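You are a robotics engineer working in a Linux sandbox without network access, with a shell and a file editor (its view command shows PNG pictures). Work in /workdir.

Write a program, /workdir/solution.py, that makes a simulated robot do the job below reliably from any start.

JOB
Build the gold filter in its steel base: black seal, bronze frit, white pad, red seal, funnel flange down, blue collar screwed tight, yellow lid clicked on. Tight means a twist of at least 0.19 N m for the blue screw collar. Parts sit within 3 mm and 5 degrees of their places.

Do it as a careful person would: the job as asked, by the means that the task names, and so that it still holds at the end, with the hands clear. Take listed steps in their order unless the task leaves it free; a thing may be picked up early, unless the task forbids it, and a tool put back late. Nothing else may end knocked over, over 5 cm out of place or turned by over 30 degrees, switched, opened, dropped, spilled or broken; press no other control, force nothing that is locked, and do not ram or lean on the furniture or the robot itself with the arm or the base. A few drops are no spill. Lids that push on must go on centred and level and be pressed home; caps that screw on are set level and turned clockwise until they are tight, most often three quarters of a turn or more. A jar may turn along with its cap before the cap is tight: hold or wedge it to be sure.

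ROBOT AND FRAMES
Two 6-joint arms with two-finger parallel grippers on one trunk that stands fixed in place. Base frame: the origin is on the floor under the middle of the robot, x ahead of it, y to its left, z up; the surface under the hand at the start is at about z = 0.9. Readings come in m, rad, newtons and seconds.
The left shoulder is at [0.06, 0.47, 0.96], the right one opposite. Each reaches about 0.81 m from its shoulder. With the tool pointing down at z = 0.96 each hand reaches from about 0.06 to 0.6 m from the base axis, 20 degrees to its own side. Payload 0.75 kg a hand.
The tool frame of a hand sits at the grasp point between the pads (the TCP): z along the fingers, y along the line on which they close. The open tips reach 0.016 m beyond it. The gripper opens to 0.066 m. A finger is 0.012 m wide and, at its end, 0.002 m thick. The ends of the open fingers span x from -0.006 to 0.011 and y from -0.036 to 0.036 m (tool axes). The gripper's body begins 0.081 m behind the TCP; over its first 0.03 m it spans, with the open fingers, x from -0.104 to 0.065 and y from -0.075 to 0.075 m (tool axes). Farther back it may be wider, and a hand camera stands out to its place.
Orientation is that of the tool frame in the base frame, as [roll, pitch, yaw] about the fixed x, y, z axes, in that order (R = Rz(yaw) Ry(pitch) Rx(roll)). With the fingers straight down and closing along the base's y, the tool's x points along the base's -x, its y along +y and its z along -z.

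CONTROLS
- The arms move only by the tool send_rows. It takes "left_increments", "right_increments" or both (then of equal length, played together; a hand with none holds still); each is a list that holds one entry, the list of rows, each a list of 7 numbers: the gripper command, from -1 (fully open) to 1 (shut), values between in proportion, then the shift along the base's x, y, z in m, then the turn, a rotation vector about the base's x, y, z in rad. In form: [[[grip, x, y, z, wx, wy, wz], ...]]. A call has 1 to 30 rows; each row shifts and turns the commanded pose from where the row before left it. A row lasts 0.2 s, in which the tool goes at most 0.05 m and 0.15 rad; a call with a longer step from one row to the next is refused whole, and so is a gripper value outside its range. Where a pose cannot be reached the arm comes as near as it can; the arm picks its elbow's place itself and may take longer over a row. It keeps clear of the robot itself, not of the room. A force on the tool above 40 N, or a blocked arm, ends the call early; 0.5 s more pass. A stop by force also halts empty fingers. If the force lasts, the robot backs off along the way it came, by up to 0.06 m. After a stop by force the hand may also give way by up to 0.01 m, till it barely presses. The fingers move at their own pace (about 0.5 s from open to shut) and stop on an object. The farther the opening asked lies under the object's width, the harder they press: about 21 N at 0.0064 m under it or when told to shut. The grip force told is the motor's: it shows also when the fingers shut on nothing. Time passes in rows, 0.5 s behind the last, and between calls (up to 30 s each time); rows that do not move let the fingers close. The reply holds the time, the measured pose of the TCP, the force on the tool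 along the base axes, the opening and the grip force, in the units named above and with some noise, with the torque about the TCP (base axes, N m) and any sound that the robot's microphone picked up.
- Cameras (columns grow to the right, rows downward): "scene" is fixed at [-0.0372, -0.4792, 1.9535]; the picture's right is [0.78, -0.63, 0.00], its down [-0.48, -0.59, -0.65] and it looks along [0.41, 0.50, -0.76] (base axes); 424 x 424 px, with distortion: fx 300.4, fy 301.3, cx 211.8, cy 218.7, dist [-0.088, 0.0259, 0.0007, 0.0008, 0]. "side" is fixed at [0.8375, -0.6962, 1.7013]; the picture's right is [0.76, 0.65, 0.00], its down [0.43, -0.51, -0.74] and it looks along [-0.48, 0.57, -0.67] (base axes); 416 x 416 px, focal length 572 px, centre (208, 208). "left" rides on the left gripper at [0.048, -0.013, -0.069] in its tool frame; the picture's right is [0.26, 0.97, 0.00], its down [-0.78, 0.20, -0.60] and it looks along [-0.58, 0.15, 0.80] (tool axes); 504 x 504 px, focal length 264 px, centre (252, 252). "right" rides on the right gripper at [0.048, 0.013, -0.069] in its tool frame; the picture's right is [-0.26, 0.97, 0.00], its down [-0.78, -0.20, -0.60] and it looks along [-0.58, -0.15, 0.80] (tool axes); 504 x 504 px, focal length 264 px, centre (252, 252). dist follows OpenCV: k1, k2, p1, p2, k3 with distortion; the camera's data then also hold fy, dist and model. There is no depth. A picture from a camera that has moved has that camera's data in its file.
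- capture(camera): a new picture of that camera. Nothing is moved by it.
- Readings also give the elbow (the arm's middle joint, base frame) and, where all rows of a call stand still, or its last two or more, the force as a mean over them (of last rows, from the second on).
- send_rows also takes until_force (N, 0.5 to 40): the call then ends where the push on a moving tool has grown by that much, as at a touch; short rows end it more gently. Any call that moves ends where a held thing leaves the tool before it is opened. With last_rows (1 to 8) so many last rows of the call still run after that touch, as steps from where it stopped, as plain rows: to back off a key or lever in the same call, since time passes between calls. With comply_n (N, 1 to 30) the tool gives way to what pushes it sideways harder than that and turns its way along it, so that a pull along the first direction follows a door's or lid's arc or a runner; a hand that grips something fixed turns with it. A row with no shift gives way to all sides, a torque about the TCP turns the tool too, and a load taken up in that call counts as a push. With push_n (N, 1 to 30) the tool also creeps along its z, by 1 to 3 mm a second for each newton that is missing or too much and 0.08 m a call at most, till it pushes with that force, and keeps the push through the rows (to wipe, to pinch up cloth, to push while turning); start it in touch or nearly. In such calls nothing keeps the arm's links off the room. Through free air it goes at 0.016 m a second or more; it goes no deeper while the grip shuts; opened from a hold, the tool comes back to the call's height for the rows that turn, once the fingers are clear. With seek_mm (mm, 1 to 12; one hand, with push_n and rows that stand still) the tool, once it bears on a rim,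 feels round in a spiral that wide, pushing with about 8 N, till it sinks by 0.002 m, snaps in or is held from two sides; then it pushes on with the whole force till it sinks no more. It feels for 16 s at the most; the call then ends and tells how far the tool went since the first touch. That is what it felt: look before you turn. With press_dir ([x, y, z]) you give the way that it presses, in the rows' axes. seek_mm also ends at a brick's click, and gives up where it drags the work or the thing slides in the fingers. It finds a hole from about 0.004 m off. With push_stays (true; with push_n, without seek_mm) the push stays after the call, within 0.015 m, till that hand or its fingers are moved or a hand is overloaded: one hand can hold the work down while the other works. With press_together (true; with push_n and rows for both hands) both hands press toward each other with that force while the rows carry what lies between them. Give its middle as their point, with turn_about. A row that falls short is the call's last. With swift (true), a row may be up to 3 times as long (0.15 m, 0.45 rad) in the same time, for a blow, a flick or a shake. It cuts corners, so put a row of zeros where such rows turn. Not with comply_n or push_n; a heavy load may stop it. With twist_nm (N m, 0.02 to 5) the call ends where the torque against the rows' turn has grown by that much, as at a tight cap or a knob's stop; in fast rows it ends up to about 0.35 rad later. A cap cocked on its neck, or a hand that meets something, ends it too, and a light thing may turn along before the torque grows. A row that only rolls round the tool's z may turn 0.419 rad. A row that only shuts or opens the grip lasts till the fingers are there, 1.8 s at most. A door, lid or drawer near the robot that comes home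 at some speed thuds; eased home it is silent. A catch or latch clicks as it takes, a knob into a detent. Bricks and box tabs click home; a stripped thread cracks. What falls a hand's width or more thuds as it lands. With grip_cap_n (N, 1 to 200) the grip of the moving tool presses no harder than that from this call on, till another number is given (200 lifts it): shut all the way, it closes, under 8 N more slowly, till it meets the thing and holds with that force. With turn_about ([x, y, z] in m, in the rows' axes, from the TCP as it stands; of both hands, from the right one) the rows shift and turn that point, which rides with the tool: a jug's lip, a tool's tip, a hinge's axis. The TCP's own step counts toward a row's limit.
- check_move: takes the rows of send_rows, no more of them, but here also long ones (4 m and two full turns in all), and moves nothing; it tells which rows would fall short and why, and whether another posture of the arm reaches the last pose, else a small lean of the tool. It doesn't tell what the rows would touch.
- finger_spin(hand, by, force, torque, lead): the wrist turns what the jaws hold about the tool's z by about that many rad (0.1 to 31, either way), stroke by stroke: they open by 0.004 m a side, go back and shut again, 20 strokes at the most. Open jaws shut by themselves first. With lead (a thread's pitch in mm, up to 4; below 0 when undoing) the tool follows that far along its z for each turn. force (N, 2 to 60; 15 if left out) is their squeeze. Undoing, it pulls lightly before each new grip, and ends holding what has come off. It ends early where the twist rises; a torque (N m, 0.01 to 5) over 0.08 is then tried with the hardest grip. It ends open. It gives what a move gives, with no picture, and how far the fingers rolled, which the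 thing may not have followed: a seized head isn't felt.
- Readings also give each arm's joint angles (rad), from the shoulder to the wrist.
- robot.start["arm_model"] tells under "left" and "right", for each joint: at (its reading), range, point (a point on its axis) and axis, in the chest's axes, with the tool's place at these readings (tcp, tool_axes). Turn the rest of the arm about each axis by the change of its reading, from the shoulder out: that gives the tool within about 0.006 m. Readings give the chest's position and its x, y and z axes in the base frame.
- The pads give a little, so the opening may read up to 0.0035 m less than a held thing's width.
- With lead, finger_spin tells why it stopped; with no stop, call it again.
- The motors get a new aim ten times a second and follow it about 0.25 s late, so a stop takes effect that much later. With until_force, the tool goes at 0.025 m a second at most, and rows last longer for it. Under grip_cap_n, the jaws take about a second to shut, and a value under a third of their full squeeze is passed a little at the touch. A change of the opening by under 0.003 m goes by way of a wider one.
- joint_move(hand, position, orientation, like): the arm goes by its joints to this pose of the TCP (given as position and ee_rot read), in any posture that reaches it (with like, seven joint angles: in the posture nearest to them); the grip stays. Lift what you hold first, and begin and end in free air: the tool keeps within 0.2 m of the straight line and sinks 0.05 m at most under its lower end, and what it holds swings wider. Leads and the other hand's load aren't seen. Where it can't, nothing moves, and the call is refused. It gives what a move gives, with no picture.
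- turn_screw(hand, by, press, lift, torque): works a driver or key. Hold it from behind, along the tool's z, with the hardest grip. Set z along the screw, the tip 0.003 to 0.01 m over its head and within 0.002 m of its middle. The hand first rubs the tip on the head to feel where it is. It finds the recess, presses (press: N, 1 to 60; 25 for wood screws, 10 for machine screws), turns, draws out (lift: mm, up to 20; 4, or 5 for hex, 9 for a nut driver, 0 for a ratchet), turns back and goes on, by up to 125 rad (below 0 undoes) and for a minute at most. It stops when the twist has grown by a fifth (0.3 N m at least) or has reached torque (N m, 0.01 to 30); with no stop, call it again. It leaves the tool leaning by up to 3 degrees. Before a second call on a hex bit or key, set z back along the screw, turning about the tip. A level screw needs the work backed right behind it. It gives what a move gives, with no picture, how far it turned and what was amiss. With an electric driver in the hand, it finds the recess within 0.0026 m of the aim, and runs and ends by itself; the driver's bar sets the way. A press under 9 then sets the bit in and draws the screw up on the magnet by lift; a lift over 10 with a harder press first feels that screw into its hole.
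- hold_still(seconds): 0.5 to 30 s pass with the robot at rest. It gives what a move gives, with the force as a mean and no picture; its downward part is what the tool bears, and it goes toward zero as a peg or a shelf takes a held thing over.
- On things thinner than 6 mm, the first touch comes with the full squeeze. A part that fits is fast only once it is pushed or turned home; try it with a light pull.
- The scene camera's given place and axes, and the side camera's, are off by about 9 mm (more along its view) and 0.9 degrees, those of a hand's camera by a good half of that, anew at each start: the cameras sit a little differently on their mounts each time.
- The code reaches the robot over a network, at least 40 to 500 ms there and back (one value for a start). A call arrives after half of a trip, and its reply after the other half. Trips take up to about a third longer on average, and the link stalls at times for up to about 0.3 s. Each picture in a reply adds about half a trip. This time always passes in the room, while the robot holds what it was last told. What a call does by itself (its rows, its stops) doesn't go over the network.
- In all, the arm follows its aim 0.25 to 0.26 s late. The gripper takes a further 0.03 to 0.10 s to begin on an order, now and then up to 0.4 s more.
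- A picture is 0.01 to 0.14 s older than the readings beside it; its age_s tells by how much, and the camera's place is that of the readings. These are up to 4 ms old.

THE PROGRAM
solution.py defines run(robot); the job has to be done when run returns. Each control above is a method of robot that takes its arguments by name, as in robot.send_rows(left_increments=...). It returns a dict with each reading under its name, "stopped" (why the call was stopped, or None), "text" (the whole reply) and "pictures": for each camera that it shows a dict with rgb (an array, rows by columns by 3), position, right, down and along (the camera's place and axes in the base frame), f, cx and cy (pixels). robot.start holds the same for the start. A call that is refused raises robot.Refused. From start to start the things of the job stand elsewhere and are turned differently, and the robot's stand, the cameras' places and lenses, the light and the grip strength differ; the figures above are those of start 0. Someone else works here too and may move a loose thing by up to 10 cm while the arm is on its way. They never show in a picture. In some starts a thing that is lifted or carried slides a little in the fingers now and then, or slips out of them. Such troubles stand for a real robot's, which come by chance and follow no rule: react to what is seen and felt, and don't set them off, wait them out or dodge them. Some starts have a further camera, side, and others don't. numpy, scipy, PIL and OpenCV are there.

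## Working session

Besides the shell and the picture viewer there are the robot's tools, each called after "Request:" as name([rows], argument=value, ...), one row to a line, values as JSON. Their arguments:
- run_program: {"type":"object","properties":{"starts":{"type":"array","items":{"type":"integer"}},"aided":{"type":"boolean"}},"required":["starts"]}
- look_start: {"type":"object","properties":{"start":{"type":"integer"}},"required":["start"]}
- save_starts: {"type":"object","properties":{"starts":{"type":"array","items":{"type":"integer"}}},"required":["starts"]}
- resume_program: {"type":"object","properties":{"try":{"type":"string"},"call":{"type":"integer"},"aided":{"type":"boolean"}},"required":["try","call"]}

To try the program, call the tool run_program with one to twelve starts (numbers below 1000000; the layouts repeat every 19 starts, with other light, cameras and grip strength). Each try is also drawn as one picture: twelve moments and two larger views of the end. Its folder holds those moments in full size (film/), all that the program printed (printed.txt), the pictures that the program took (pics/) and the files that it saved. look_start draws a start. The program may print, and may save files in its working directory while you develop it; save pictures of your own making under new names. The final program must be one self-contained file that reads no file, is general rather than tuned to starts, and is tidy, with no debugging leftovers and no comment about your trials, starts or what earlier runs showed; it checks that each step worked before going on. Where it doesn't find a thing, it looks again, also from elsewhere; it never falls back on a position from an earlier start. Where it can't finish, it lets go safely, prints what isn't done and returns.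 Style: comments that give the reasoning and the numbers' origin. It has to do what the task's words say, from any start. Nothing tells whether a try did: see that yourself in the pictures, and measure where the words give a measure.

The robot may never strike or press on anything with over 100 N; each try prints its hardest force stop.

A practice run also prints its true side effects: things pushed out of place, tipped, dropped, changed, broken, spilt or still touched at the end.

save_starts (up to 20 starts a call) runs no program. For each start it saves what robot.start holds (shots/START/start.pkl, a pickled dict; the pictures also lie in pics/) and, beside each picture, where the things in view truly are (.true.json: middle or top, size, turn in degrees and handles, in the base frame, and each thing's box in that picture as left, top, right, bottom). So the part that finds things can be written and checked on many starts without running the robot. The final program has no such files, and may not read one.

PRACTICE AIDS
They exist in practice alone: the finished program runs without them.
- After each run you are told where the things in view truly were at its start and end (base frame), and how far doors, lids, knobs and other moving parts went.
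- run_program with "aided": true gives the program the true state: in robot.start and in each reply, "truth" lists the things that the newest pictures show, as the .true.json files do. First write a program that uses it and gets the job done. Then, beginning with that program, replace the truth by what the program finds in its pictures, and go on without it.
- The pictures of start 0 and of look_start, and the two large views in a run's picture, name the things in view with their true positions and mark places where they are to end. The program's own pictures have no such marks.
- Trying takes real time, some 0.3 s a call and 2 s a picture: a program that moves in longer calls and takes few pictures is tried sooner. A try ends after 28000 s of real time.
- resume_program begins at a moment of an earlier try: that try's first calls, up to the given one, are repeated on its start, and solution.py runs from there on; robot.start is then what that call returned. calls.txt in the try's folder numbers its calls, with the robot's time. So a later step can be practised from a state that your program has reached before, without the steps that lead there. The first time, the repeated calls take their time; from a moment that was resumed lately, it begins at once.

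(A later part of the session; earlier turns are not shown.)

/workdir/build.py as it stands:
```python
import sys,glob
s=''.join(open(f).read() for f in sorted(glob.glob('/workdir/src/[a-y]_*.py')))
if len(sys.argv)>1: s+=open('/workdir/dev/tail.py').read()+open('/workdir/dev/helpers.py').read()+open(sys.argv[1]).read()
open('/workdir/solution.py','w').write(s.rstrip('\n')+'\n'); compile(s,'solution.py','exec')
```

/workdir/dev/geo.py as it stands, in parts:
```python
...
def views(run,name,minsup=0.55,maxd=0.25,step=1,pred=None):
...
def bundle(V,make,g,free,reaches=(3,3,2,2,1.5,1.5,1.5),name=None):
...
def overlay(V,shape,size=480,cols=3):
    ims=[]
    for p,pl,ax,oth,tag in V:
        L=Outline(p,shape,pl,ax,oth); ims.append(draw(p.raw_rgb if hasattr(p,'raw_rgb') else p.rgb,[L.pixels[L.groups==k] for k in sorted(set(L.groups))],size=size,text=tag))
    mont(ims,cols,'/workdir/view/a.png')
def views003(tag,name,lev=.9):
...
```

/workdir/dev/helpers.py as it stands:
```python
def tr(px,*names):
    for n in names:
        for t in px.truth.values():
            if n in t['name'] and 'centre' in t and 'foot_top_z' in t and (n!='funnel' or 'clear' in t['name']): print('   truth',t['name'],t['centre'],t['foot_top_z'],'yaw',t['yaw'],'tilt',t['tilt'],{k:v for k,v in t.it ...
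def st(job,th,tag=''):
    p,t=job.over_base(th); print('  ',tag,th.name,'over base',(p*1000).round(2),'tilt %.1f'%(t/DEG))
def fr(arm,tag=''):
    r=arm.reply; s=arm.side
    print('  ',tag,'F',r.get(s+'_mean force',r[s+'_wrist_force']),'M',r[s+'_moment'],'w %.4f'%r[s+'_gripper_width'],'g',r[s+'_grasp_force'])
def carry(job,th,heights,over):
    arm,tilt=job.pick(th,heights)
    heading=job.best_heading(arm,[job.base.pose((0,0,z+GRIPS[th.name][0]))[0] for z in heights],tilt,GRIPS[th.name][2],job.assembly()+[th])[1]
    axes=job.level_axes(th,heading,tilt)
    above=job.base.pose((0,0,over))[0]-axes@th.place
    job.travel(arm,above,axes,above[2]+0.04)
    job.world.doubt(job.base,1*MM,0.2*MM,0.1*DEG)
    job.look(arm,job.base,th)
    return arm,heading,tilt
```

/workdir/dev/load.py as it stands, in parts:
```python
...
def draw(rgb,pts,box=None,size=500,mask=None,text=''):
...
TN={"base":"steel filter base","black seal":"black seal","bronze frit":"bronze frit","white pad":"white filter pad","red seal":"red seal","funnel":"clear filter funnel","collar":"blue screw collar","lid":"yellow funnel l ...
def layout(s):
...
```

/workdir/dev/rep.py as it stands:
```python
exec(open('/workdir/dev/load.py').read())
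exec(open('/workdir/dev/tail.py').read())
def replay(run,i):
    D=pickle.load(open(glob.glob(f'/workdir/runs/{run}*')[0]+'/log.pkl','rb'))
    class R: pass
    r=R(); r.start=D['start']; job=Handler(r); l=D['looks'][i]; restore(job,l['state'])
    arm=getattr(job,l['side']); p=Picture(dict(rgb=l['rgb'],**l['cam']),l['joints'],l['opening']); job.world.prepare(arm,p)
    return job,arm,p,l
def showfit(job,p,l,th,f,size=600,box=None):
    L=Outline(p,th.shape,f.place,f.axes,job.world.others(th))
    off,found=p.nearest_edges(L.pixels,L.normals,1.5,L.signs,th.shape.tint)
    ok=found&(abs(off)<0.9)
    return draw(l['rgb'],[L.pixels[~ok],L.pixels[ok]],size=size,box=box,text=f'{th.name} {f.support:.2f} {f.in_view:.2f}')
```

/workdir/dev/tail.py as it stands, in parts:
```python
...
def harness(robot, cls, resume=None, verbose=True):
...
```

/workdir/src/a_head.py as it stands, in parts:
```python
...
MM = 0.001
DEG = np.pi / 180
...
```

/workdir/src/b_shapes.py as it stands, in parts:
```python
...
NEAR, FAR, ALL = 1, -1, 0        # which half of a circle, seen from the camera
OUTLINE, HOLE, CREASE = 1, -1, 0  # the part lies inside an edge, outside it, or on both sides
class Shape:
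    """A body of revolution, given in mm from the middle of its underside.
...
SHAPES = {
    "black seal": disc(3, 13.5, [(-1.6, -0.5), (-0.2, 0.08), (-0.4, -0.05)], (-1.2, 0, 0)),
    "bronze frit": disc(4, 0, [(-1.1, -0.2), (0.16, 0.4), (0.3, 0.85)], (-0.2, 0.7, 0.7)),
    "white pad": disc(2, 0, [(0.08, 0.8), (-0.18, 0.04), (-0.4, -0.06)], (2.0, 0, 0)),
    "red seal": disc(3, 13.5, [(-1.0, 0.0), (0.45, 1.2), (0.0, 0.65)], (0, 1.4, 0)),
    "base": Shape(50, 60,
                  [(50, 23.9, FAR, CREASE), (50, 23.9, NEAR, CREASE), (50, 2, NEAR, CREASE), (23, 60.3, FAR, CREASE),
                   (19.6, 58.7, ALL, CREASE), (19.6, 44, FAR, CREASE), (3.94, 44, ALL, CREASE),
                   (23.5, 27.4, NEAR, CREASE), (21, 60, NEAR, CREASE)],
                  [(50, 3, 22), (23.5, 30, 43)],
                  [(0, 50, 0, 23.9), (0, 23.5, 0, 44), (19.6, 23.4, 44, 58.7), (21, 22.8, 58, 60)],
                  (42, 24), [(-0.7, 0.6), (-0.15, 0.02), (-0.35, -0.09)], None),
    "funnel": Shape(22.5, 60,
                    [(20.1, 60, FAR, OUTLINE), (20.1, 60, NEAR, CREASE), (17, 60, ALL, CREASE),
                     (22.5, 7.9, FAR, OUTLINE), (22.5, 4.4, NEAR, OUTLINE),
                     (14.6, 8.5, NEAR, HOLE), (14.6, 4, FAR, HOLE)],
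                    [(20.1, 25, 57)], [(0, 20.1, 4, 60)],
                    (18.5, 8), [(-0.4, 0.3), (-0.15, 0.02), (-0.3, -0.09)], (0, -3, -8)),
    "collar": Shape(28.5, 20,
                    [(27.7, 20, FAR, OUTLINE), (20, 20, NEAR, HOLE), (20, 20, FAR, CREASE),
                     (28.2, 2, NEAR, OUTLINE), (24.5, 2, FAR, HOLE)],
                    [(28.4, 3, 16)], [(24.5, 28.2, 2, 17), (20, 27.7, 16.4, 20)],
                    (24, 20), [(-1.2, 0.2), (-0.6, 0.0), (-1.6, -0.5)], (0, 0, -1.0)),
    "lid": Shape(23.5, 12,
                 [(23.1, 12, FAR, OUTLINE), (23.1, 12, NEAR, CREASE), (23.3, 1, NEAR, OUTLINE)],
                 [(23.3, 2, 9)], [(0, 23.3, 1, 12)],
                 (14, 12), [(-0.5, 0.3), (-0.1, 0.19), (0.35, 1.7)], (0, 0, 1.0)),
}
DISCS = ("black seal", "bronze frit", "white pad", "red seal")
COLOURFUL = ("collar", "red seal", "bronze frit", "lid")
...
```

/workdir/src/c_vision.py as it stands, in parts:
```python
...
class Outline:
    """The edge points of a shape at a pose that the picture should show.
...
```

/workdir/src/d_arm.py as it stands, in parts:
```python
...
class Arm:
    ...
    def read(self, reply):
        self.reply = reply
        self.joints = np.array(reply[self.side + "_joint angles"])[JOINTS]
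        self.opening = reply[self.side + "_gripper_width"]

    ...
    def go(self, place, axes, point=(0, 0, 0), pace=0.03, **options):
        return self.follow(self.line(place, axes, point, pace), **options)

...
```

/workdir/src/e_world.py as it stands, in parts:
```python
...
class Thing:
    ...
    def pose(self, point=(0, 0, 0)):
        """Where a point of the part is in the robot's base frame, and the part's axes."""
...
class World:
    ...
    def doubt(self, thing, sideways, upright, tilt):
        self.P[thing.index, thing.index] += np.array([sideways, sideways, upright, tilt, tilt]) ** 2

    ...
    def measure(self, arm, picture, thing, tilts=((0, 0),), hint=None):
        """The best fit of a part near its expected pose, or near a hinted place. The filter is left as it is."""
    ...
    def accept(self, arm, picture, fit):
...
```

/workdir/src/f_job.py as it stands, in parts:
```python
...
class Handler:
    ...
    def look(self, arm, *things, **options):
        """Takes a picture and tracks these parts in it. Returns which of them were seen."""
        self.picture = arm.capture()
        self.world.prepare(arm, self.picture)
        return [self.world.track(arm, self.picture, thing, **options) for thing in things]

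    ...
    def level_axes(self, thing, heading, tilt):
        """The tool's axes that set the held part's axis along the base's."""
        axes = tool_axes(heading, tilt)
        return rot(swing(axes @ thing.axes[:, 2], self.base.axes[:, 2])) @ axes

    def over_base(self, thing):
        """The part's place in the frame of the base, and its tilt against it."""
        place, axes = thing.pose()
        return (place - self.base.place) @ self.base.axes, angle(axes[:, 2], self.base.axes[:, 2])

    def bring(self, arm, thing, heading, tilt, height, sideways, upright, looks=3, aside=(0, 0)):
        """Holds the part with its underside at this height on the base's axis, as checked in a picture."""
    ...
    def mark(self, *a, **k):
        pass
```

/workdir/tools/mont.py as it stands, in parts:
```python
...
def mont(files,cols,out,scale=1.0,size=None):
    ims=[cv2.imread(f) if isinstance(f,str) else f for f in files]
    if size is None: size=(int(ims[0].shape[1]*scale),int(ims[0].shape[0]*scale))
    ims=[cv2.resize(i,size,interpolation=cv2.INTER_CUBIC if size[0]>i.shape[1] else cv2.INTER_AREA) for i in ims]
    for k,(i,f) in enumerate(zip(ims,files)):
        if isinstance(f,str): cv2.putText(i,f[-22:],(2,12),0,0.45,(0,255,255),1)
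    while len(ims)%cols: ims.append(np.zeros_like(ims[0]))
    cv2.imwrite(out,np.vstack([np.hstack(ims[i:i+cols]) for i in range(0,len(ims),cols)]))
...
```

View /workdir/view/a.png

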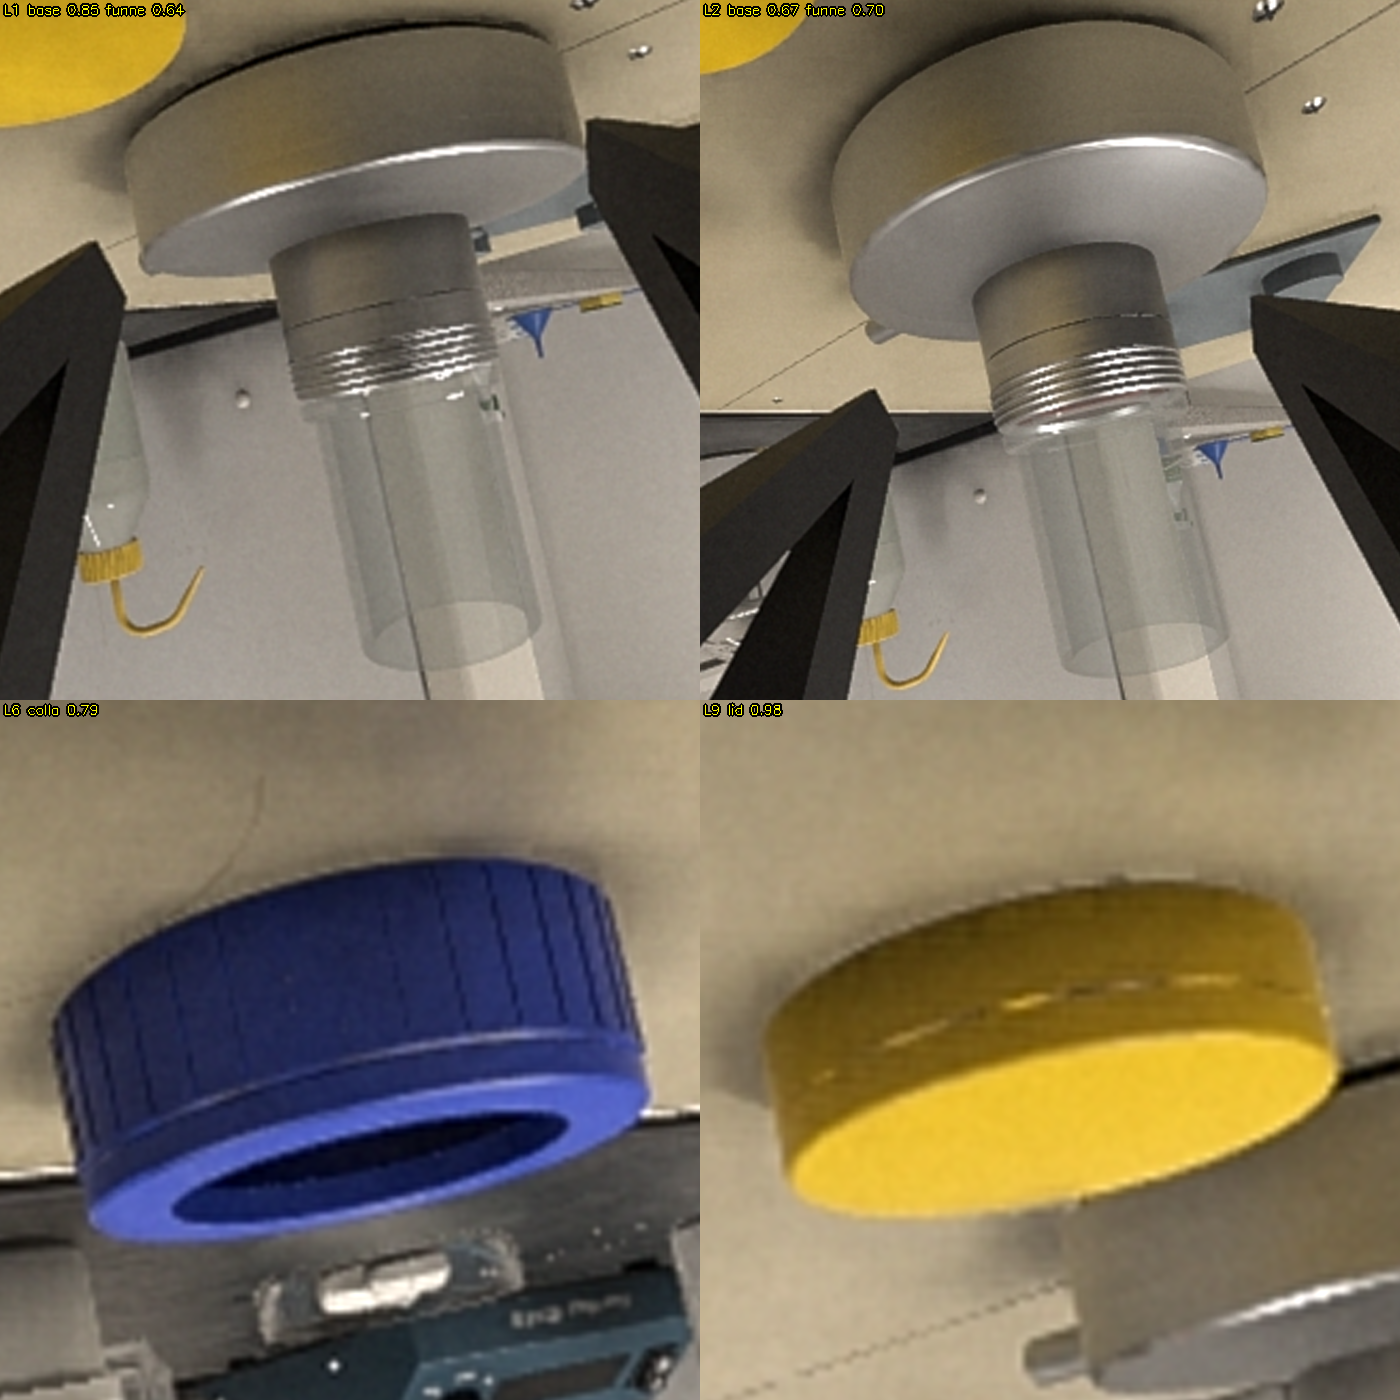

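```bash
cd /workdir && cat > /tmp/g2.py <<'E'
exec(open('/workdir/dev/geo.py').read())
def make(g):
    return Shape(50,116,[(g['rf'],g['zf'],FAR,CREASE),(g['rf2'],g['zf2'],NEAR,CREASE),(g['r0'],g['zb'],NEAR,CREASE),(g['rn'],g['zn'],NEAR,CREASE),(g['rn'],g['zl'],NEAR,CREASE),
      (g['rt'],g['zt'],ALL,CREASE),(g['ri'],g['zt'],ALL,CREASE),(g['rfl'],g['zfl'],NEAR,CREASE)],
      [(g['r0'],4,10),(g['r1'],14,20),(g['rn'],30,43),(g['rt2'],70,88),(g['rt'],92,112),(g['rfl'],61,63.5)],[(0,48,0,23),(0,22.5,0,60)],(42,24),[(0,0)]*3,None)
g=dict(rf=49,zf=24,rf2=48.5,zf2=24.5,r0=50,r1=49.6,zb=2,rn=23,zn=28,zl=44,rt=20.1,rt2=20.1,ri=17,zt=116,rfl=22.5,zfl=64)
V=views('011','base'); print(len(V))
for v in V: v[3]=[]
g=bundle(V,make,g,[],(5,4,3,3,2)); 
g=bundle(V,make,g,[k for k in g if k not in('r0','zt')],(4,3,3,3,2,2,2,2,1.5,1.5,1.5,1.5))
overlay([V[i] for i in (0,1,2,5)],make(g),700,2)
E
python /tmp/g2.py
```

```text
6
{'rf': 49.0, 'zf': 24.0, 'rf2': 48.5, 'zf2': 24.5, 'r0': 50.0, 'r1': 49.6, 'zb': 2.0, 'rn': 23.0, 'zn': 28.0, 'zl': 44.0, 'rt': 20.1, 'rt2': 20.1, 'ri': 17.0, 'zt': 116.0, 'rfl': 22.5, 'zfl': 64.0}
0: 0.85 -0.14/0.19  1: 0.53 +0.59/0.26  2: 0.68 -0.71/0.16  3: 1.00 +0.14/0.11  4: 0.72 +0.00/0.35  5: 0.71 -0.22/0.19  6: 0.81 +0.05/0.21  7: 0.36 +0.25/0.78  8: 0.83 +0.33/0.75  9: 0.83 +0.35/0.31  10: 0.33 +0.37/0.74  11: 0.17 +1.03/1.12  12: 0.92 +0.01/0.16  13: 1.00 -0.03/0.09  14: 0.82 -0.49/0.20  15: 0.94 -0.07/0.28  16: 0.64 -0.34/0.49  17: 0.97 -0.30/0.22  18: 0.50 +0.52/0.68  19: 1.00 -0.10/0.25
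{'rf': 49.1, 'zf': 23.84, 'rf2': 49.1, 'zf2': 24.39, 'r0': 50.0, 'r1': 50.05, 'zb': 2.65, 'rn': 22.96, 'zn': 27.9, 'zl': 43.8, 'rt': 19.82, 'rt2': 19.91, 'ri': 16.78, 'zt': 116.0, 'rfl': 22.32, 'zfl': 64.77}
0: 0.89 -0.03/0.12  1: 0.71 -0.05/0.14  2: 0.94 -0.04/0.14  3: 1.00 +0.02/0.08  4: 0.77 +0.27/0.20  5: 0.72 -0.06/0.09  6: 0.85 -0.02/0.05  7: 0.76 -0.03/0.09  8: 0.75 -0.06/0.68  9: 1.00 +0.19/0.15  10: 0.70 -0.05/0.53  11: 0.67 -0.02/0.30  12: 0.94 +0.03/0.09  13: 0.92 -0.02/0.12  14: 0.83 -0.12/0.13  15: 0.94 +0.10/0.14  16: 0.81 -0.01/0.42  17: 1.00 +0.10/0.08  18: 0.50 +0.73/0.60  19: 1.00 +0.15/0.12
```

View /workdir/view/a.png

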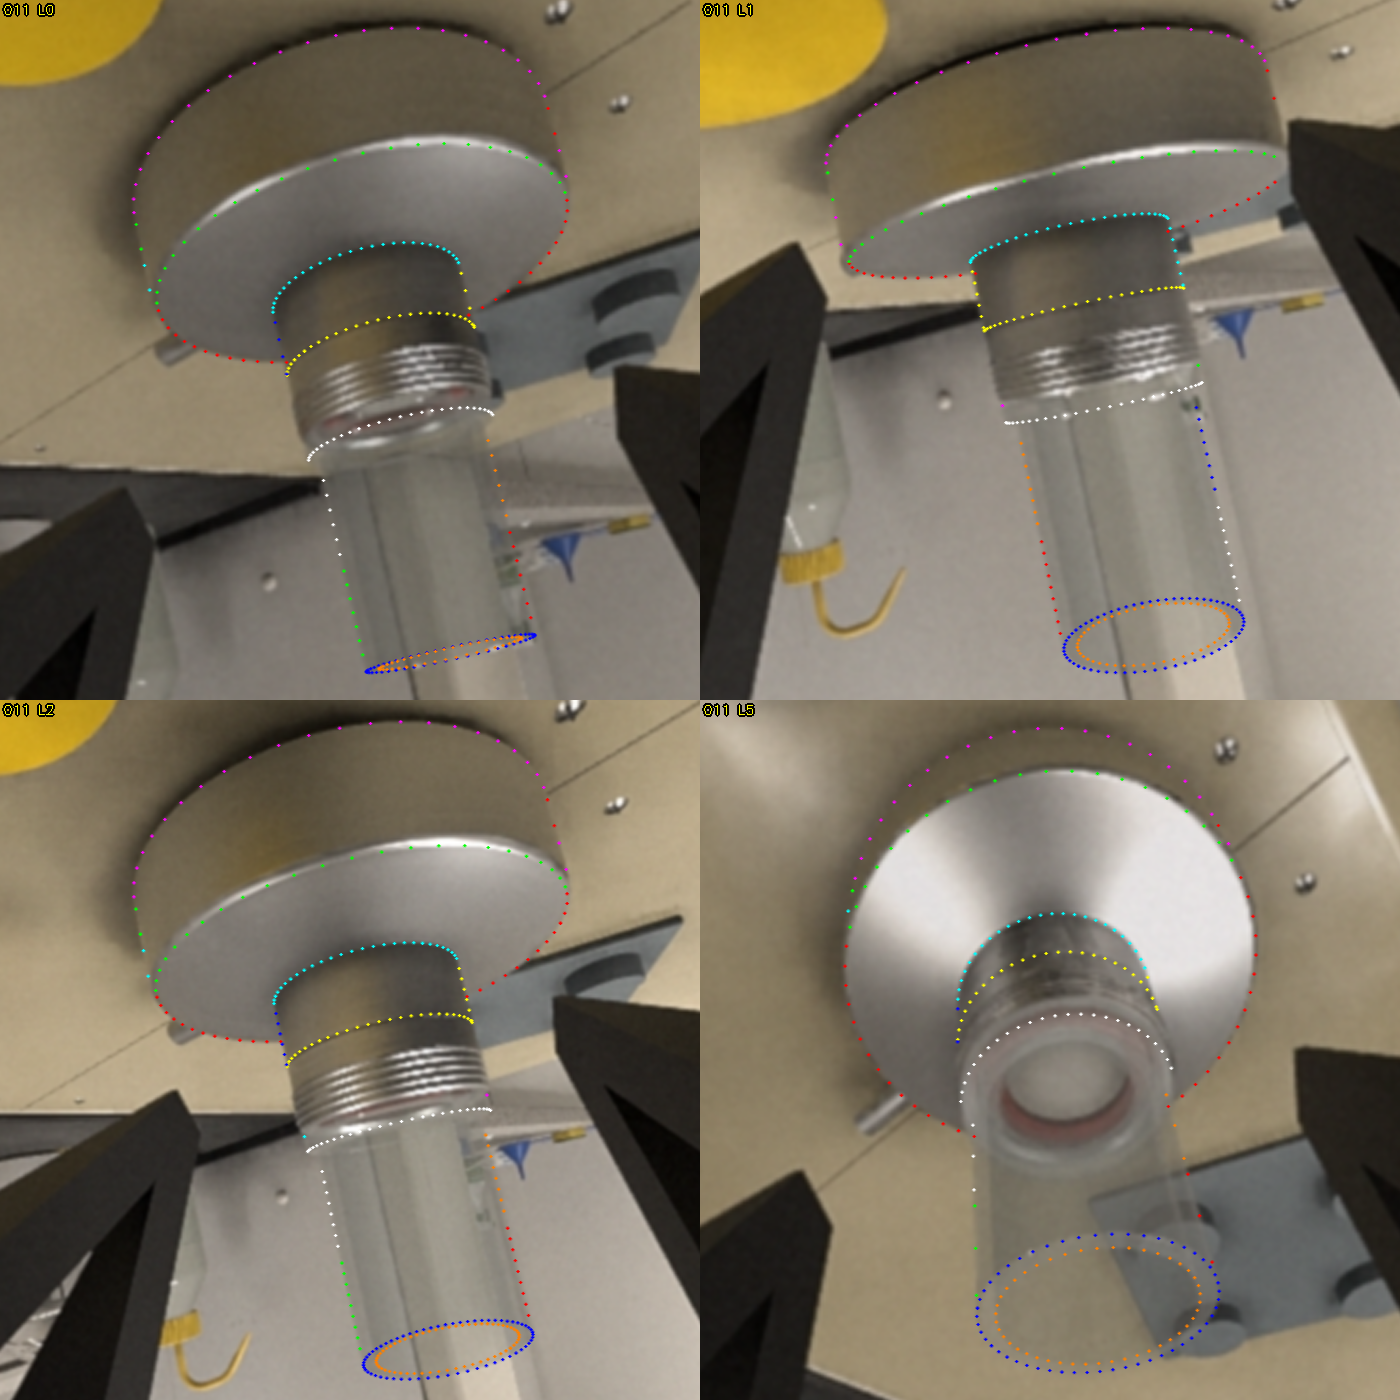

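```bash
cd /workdir && cat > /tmp/g3.py <<'E'
exec(open('/workdir/dev/geo.py').read())
def make(g):
    return Shape(28.5,20,[(g['rt'],20,FAR,OUTLINE),(g['rt2'],g['zt2'],NEAR,CREASE),(g['rh'],20,NEAR,HOLE),(g['rh'],20,FAR,CREASE),(g['rb'],g['zb'],NEAR,OUTLINE),(g['ri'],g['zb'],FAR,HOLE),(g['rh'],g['zl'],FAR,CREASE)],
      [(g['rw'],3,14)],[(g['ri']+.3,27.5,2,16),(g['rh'],27.5,g['zl'],20)],(24,20),[(0,0)]*3,(0,0,-1.0))
g=dict(rt=27.7,rt2=27.7,zt2=20,rh=20,rb=28.2,zb=1,ri=24,zl=16.4,rw=28.4)
V=views('011','collar')+views('010','collar'); print(len(V))
for v in V: v[3]=[]
g=bundle(V,make,g,[],(5,4,3,3,2)); 
g=bundle(V,make,g,[k for k in g if k not in('rw',)],(5,4,4,3,3,3,2,2,2,2,1.5,1.5,1.5,1.5))
VV=[V[i] for i in (0,1,2,7)]; ims=[]
def ov(V,shape):
    for p,pl,ax,oth,tag in V:
        L=Outline(p,shape,pl,ax,oth); ims.append(draw(np.clip(p.rgb*1.0,0,255)**.7*255**.3,[L.pixels[L.groups==k] for k in sorted(set(L.groups))],size=480,text=tag))
ov(VV,make(g))
def make(g):
    return Shape(23.5,12,[(g['rt'],12,FAR,OUTLINE),(g['rt'],12,NEAR,CREASE),(g['rb'],g['zb'],NEAR,OUTLINE)],[(g['rw'],2,9)],[(0,22.5,1,12)],(24,20),[(0,0)]*3,(0,0,1.0))
g=dict(rt=23.1,rb=23.3,zb=1,rw=23.5)
V=views('011','lid'); print(len(V))
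for v in V: v[3]=[]
g=bundle(V,make,g,[],(5,4,3,3,2)); 
g=bundle(V,make,g,[k for k in g if k not in('rw',)],(4,3,3,3,2,2,2,2,1.5,1.5,1.5,1.5))
ov(V[:2],make(g)); mont(ims,3,'/workdir/view/a.png')
E
python /tmp/g3.py
```

```text
10
{'rt': 27.7, 'rt2': 27.7, 'zt2': 20.0, 'rh': 20.0, 'rb': 28.2, 'zb': 1.0, 'ri': 24.0, 'zl': 16.4, 'rw': 28.4}
0: 1.00 -0.12/0.16  1: 0.61 +0.66/0.26  2: 0.79 -0.01/0.08  3: 0.99 +0.40/0.18  4: 0.73 -0.79/0.22  5: 0.11 -1.60/0.58  6: 0.86 +0.01/0.25  7: 0.97 -0.22/0.18  8: 0.92 -0.11/0.30
{'rt': 27.64, 'rt2': 28.01, 'zt2': 19.54, 'rh': 20.18, 'rb': 27.99, 'zb': 0.78, 'ri': 23.26, 'zl': 16.14, 'rw': 28.4}
0: 0.99 -0.04/0.16  1: 0.97 -0.01/0.05  2: 0.81 -0.03/0.09  3: 1.00 +0.03/0.10  4: 0.97 -0.01/0.06  5: 0.98 +0.02/0.25  6: 0.87 +0.01/0.10  7: 0.95 -0.13/0.26  8: 0.89 +0.02/0.25
3
{'rt': 23.1, 'rb': 23.3, 'zb': 1.0, 'rw': 23.5}
0: 0.91 +0.00/0.01  1: 0.99 -0.04/0.08  2: 1.00 +0.10/0.10  3: 0.78 -0.50/0.22  4: 0.89 -0.30/0.05
{'rt': 23.32, 'rb': 23.35, 'zb': 0.58, 'rw': 23.5}
0: 0.91 -0.02/0.02  1: 0.97 +0.02/0.03  2: 1.00 -0.01/0.02  3: 1.00 +0.02/0.23  4: 0.89 +0.09/0.02
```

View /workdir/view/a.png

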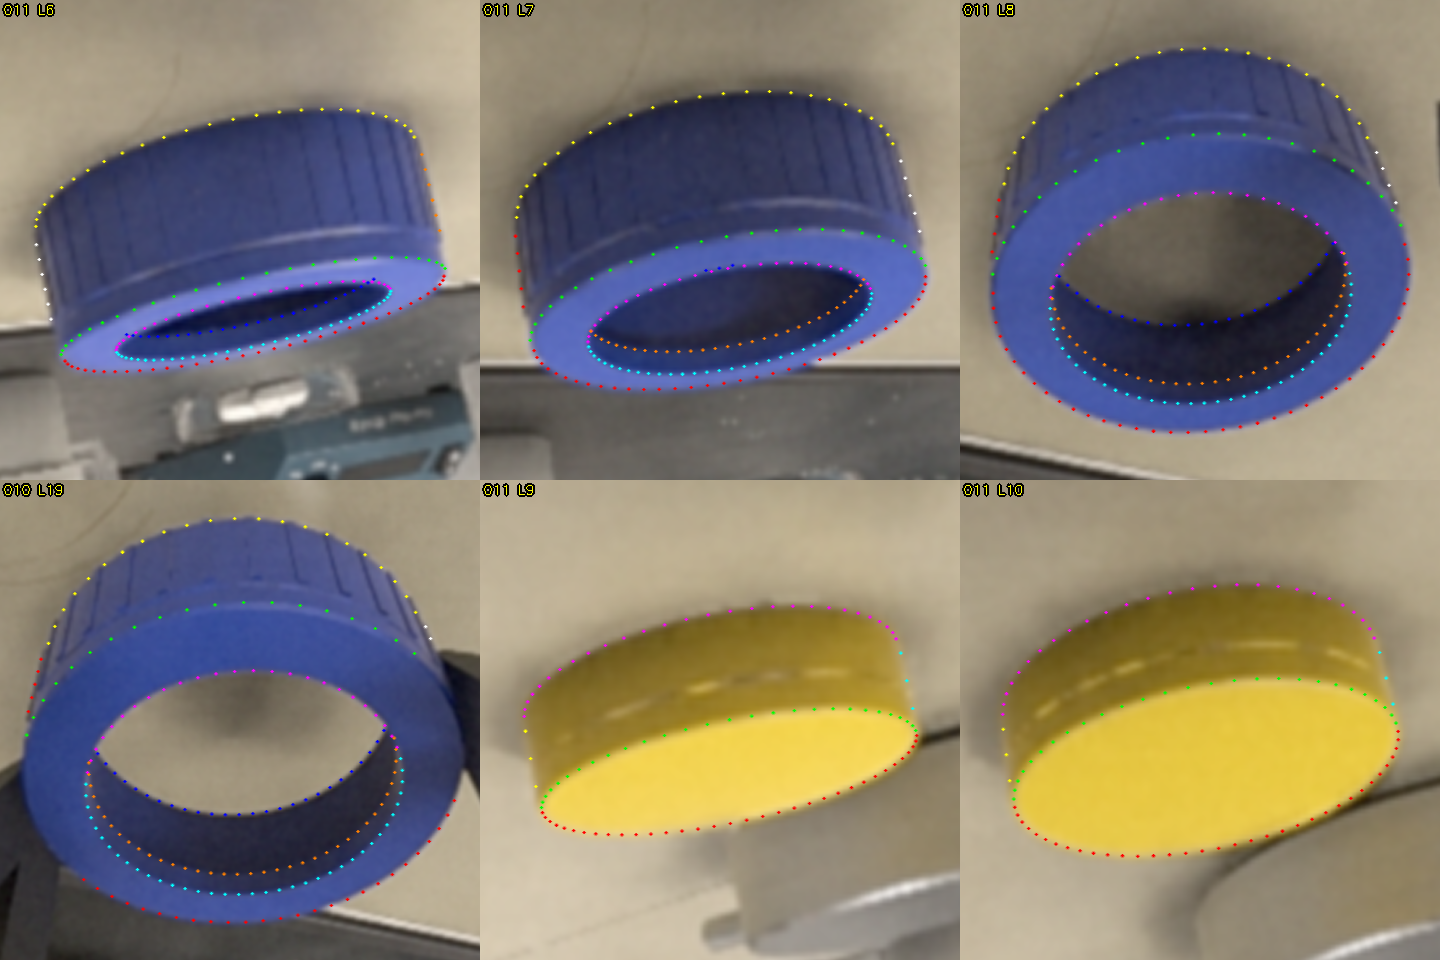

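```bash
cd /workdir && cat > /tmp/g4.py <<'E'
exec(open('/workdir/dev/geo.py').read())
def make(g):
    return Shape(50,60,[(g['rf'],24,FAR,CREASE),(g['rf2'],g['zf2'],NEAR,CREASE),(50,2.5,NEAR,CREASE),(g['ro'],g['zo'],FAR,CREASE),(g['rb'],g['zc'],ALL,CREASE),(g['rb'],g['zw'],FAR,CREASE),(g['rd'],g['zw'],ALL,CREASE),(g['rn'],g['zn'],NEAR,CREASE),(g['rt'],60,NEAR,CREASE)],
      [(50,4,21),(g['rn'],30,43)],[(0,49,0,24),(0,22.9,0,44),(g['rb'],22.8,44,58.5),(20.6,22.5,58,60)],(42,24),[(0,0)]*3,None)
g=dict(rf=49.25,rf2=49.25,zf2=24.2,ro=22.7,zo=59.8,rb=19.3,zc=58.3,zw=44,rd=3.9,rn=23.05,zn=28,rt=20.7)
V=views003('steel filter base','base')+views('009','base',step=2)+views('011','base'); print(len(V))
g=bundle(V,make,g,[],(4,3,3,2)); g=bundle(V,make,g,[k for k in g if k not in('rf',)],(3,3,2,2,2,2,1.5,1.5,1.5,1.5))
def make(g):
    s=Shape(22.5,60,[(20,60,FAR,OUTLINE),(20,60,NEAR,CREASE),(g['ri'],60,ALL,CREASE),(g['rfl'],g['z1'],FAR,OUTLINE),(g['rfl'],g['z0'],NEAR,OUTLINE),(g['rb'],g['zb1'],NEAR,HOLE),(g['rb'],g['zb0'],FAR,HOLE)],[(20,25,57)],[(0,20,4,60)],(18.5,8),[(0,0)]*3,(0,-3,-8))
    return s
V=views('010','funnel')+views('011','funnel')+views003('clear filter funnel','funnel'); print(len(V))
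g=dict(ri=17,rfl=22.5,z1=8.5,z0=4.5,rb=14.6,zb1=8.5,zb0=3)
g=bundle(V,make,g,[],(4,3,3,2),'funnel'); g=bundle(V,make,g,[k for k in g if k!='rfl'],(3,3,2,2,2,2,1.5,1.5,1.5,1.5),'funnel')
overlay([V[i] for i in (0,3,6,14,20,-2)],SHAPES['funnel'],480)
E
python /tmp/g4.py
```

```text
26
{'rf': 49.25, 'rf2': 49.25, 'zf2': 24.2, 'ro': 22.7, 'zo': 59.8, 'rb': 19.3, 'zc': 58.3, 'zw': 44.0, 'rd': 3.9, 'rn': 23.05, 'zn': 28.0, 'rt': 20.7}
0: 0.87 -0.09/0.10  1: 0.84 +0.06/0.34  2: 0.79 -0.07/0.60  3: 0.87 +0.04/0.24  4: 0.85 -0.05/0.19  5: 0.69 -0.03/0.19  6: 1.00 -0.10/0.15  7: 0.93 +0.18/0.26  8: 0.93 +0.08/0.19  9: 0.74 +0.00/0.45  10: 0.84 +0.25/0.45  11: 0.74 -0.20/0.58  12: 0.84 -0.12/0.62
{'rf': 49.25, 'rf2': 49.35, 'zf2': 24.39, 'ro': 22.64, 'zo': 60.24, 'rb': 19.26, 'zc': 58.65, 'zw': 44.17, 'rd': 3.88, 'rn': 23.17, 'zn': 28.02, 'rt': 20.68}
0: 0.90 -0.01/0.16  1: 0.85 -0.01/0.28  2: 0.64 +0.01/0.68  3: 0.89 +0.00/0.17  4: 0.88 -0.01/0.10  5: 0.71 -0.00/0.10  6: 1.00 -0.04/0.15  7: 0.93 +0.05/0.25  8: 0.94 -0.00/0.13  9: 0.70 +0.21/0.42  10: 0.77 +0.44/0.24  11: 0.74 -0.30/0.56  12: 0.91 -0.14/0.41
27
{'ri': 17.0, 'rfl': 22.5, 'z1': 8.5, 'z0': 4.5, 'rb': 14.6, 'zb1': 8.5, 'zb0': 3.0}
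0: 0.69 -0.37/0.19  1: 0.82 +0.41/0.38  2: 0.87 +0.02/0.13  3: 0.62 -0.32/0.20  4: 0.69 +0.05/0.29  5: 0.72 +0.04/0.32  6: 0.56 +0.76/0.44  7: 0.81 +0.22/0.24  8: 0.84 +0.31/0.27
{'ri': 16.95, 'rfl': 22.5, 'z1': 8.19, 'z0': 4.84, 'rb': 14.58, 'zb1': 8.88, 'zb0': 4.43}
0: 0.68 -0.38/0.22  1: 0.65 +0.33/0.45  2: 0.91 +0.08/0.16  3: 0.71 -0.02/0.18  4: 0.69 -0.01/0.18  5: 0.73 -0.00/0.15  6: 0.78 -0.00/0.20  7: 0.81 +0.12/0.23  8: 0.84 +0.13/0.30
```

View /workdir/view/a.png

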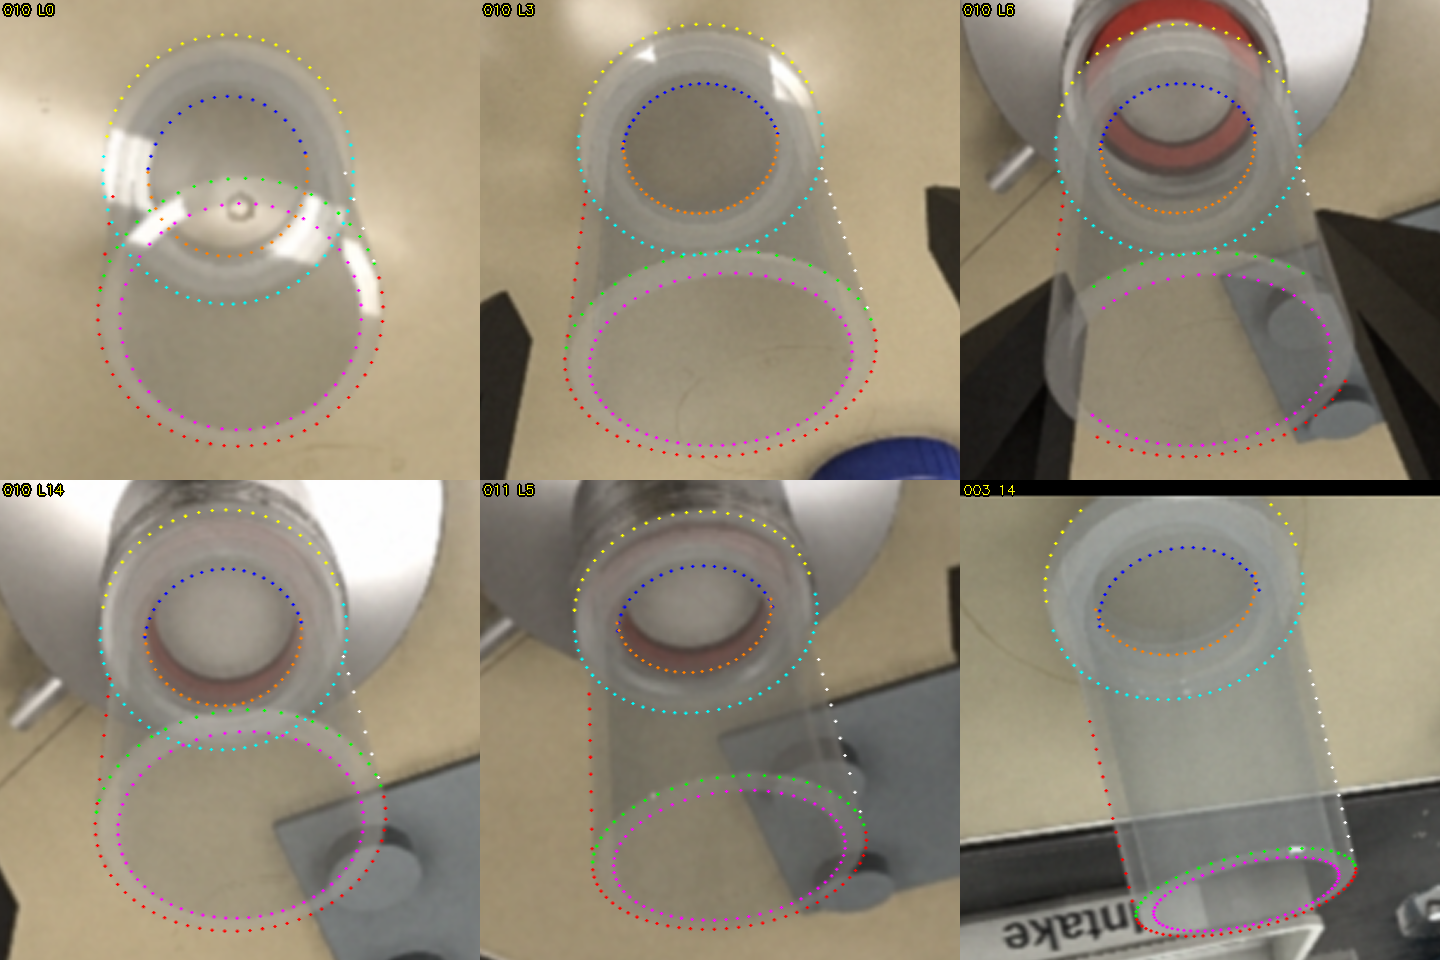

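```bash
cd /workdir && python - <<'E'
s=open('src/b_shapes.py').read()
a=s.index('    "base": Shape(50, 60,'); b=s.index('DISCS = (')
new='''    "base": Shape(50, 60,
                  [(49.25, 24, FAR, CREASE), (49.35, 24.4, NEAR, CREASE), (50, 2.5, NEAR, CREASE),
                   (23.1, 28, NEAR, CREASE), (22.65, 60.2, FAR, CREASE), (20.7, 60, NEAR, CREASE),
                   (19.25, 58.6, ALL, CREASE), (19.25, 44.1, FAR, CREASE), (3.9, 44.1, ALL, CREASE)],
                  [(50, 4, 21), (23.1, 30, 43)],
                  [(0, 49, 0, 24), (0, 22.9, 0, 44), (19.25, 22.8, 44, 58.5), (20.6, 22.5, 58, 60)],
                  (42, 24), [(-0.7, 0.6), (-0.15, 0.02), (-0.35, -0.09)], None),
    "funnel": Shape(22.5, 60,
                    [(19.9, 60, FAR, OUTLINE), (20, 59.8, NEAR, CREASE), (16.95, 60, ALL, CREASE),
                     (22.5, 8.3, FAR, OUTLINE), (22.5, 4.9, NEAR, OUTLINE),
                     (14.6, 8.9, NEAR, HOLE), (14.6, 4.5, FAR, HOLE)],
                    [(20, 25, 57)], [(0, 20, 4, 60)],
                    (18.5, 8), [(-0.4, 0.3), (-0.15, 0.02), (-0.3, -0.09)], (0, -3, -8)),
    "collar": Shape(28.5, 20,
                    [(28.15, 20, FAR, OUTLINE), (20.55, 20, NEAR, HOLE), (20.55, 20, FAR, CREASE),
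                     (28.5, 0.45, NEAR, OUTLINE), (23.7, 0.45, FAR, HOLE)],
                    [(28.9, 3, 14)], [(23.9, 28.1, 1, 16.1), (20.55, 28.1, 16.1, 20)],
                    (24, 20), [(-1.2, 0.2), (-0.6, 0.0), (-1.6, -0.5)], (0, 0, -1.0)),
    "lid": Shape(23.5, 12,
                 [(23.35, 12, FAR, OUTLINE), (23.35, 12, NEAR, CREASE), (23.4, 0.5, NEAR, OUTLINE)],
                 [(23.5, 2, 9)], [(0, 23.3, 1, 12)],
                 (14, 12), [(-0.5, 0.3), (-0.1, 0.19), (0.35, 1.7)], (0, 0, 1.0)),
}
'''
open('src/b_shapes.py','w').write(s[:a]+new+s[b:])
E
cat > /tmp/u2.py <<'E'
exec(open('/workdir/dev/rep.py').read())
for run,items in (('009',[(i,'black seal') for i in (10,13,14)]+[(22,'bronze frit'),(23,'bronze frit'),(32,'white pad'),(33,'white pad')]+[(i,'red seal') for i in (40,41,43,44)]),('010',[(i,'funnel') for i in (5,6,9,12,14)]+[(20,'collar'),(21,'collar')]),('011',[(i,'funnel') for i in (0,2,4,5)])):
    for i,n in items:
        job,arm,p,l=replay(run,i); W=job.world; th=job.things[n]
        W.doubt(job.base,.003,.006,.005); W.doubt(th,.002,.003,.01)
        f=W.measure(arm,p,job.base); W.accept(arm,p,f); g=W.measure(arm,p,th); W.accept(arm,p,g)
        T=l['truth'].get(TN[n]); B=layout(1)['base']
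        est=job.over_base(th)
        print(run,i,n,'%.2f %.2f'%(f.support,g.support),(est[0]*1000).round(1),round(est[1]/DEG,1),'truth',T and ((np.r_[T['centre'][:2],(sum(T['foot_top_z'])+T['centre'][2])/3-th.shape.height/2]-B)*1000).round(1))
E
python /tmp/u2.py
```

```text
009 10 black seal 0.87 0.95 [-0.7  0.1 84. ] 0.6 truth [-1.   0.8 83.5]
009 13 black seal 0.84 0.76 [ 1.4 -1.6 62.4] 0.6 truth [ 1.  -0.2 64.2]
009 14 black seal 0.88 0.86 [-0.2 -0.9 43.9] 0.2 truth [-0.  -0.2 43.8]
009 22 bronze frit 0.86 1.00 [ 0.7  1.5 79.7] 0.6 truth [ 1.   1.8 79.7]
009 23 bronze frit 0.87 1.00 [-0.8 -0.7 61.1] 0.5 truth [-1.  -0.2 61. ]
009 32 white pad 0.92 0.98 [-0.7  0.5 79. ] 1.1 truth [-1.   0.8 78.3]
009 33 white pad 0.87 0.83 [-0.9 -2.2 61.3] 1.4 truth [-1.  -2.2 60. ]
009 40 red seal 0.75 1.00 [ -3.9  -8.6 126.8] 1.9 truth [ -5.   -4.2 124.5]
009 41 red seal 0.88 1.00 [ 0.4  0.  83.1] 1.7 truth [-0.   0.8 83.2]
009 43 red seal 0.84 0.99 [-0.1 -0.3 62.8] 1.2 truth [-0.  -0.2 62.8]
009 44 red seal 0.83 1.00 [ 0.1 -0.5 52. ] 0.4 truth [-0.  -0.2 53.2]
010 5 funnel 0.84 0.88 [-10.3  -2.9  95.7] 0.6 truth [-10.   -1.2  93.7]
010 6 funnel 0.81 0.85 [ 0.6  0.7 74.2] 0.6 truth [ 1.   1.8 72.3]
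010 9 funnel 0.84 0.79 [ 0.4  0.5 60.5] 0.2 truth [ 1.   1.8 59. ]
010 12 funnel 0.86 0.85 [ 0.4  0.4 57.6] 0.2 truth [ 1.   0.8 56. ]
010 14 funnel 0.83 0.84 [ 0.2  0.  57.5] 0.3 truth [ 1.   0.8 56. ]
010 20 collar 0.80 0.99 [ -9.5 -14.9 163.6] 0.2 truth [-11.  -13.2 161. ]
010 21 collar 0.83 0.99 [  0.2   1.8 123.1] 0.3 truth [  1.    2.8 121. ]
011 0 funnel 0.90 0.67 [-5.5 -8.  55.7] 0.6 truth [ 1.   0.8 56. ]
011 2 funnel 0.86 0.58 [-2.4 -3.4 55.5] 0.7 truth [ 1.   0.8 56. ]
011 4 funnel 0.82 0.65 [ 0.6  0.3 56.3] 0.7 truth [ 1.   0.8 56. ]
011 5 funnel 0.90 0.76 [-0.3 -0.8 57.7] 0.3 truth [ 1.   0.8 56. ]
```

```bash
cd /workdir && cat > dev/x4.py <<'E'
def run(robot):
    job, px, finish = harness(robot, Handler, resume=('/workdir/runs/010_start1','above collar'))
    try:
        arm=job.right; F=job.things['funnel']; C=job.things['collar']; heading,tilt=job.kw['heading'],job.kw['tilt']
        F.place=np.array([0.0,0.0,0.057]); job.world.doubt(job.base,2*MM,4*MM,.3*DEG); job.world.doubt(C,1*MM,2*MM,1*DEG)
        job.look(arm,job.base,C); st(job,C); tr(px,'collar')
        job.bring(arm,C,heading,tilt,lambda:0.106,0.4*MM,2*MM,4); st(job,C); tr(px,'collar','funnel'); fr(arm)
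        job.mark('collar at top',arm=arm.side,heading=heading,tilt=tilt)
        for z in (0.097,0.09,0.075,0.062,0.056,0.052,0.048):
            arm.go(job.base.pose((0,0,z))[0],job.level_axes(C,heading,tilt),C.place,pace=0.003); fr(arm,z)
            job.world.doubt(C,.3*MM,.5*MM,1*DEG); job.look(arm,job.base,C); st(job,C); tr(px,'collar','funnel')
        job.mark('collar down',arm=arm.side,heading=heading,tilt=tilt)
    except Exception: _tb.print_exc(file=_sys.stdout)
    finally: finish()
E
python build.py dev/x4.py
```

```text
(no output)
```

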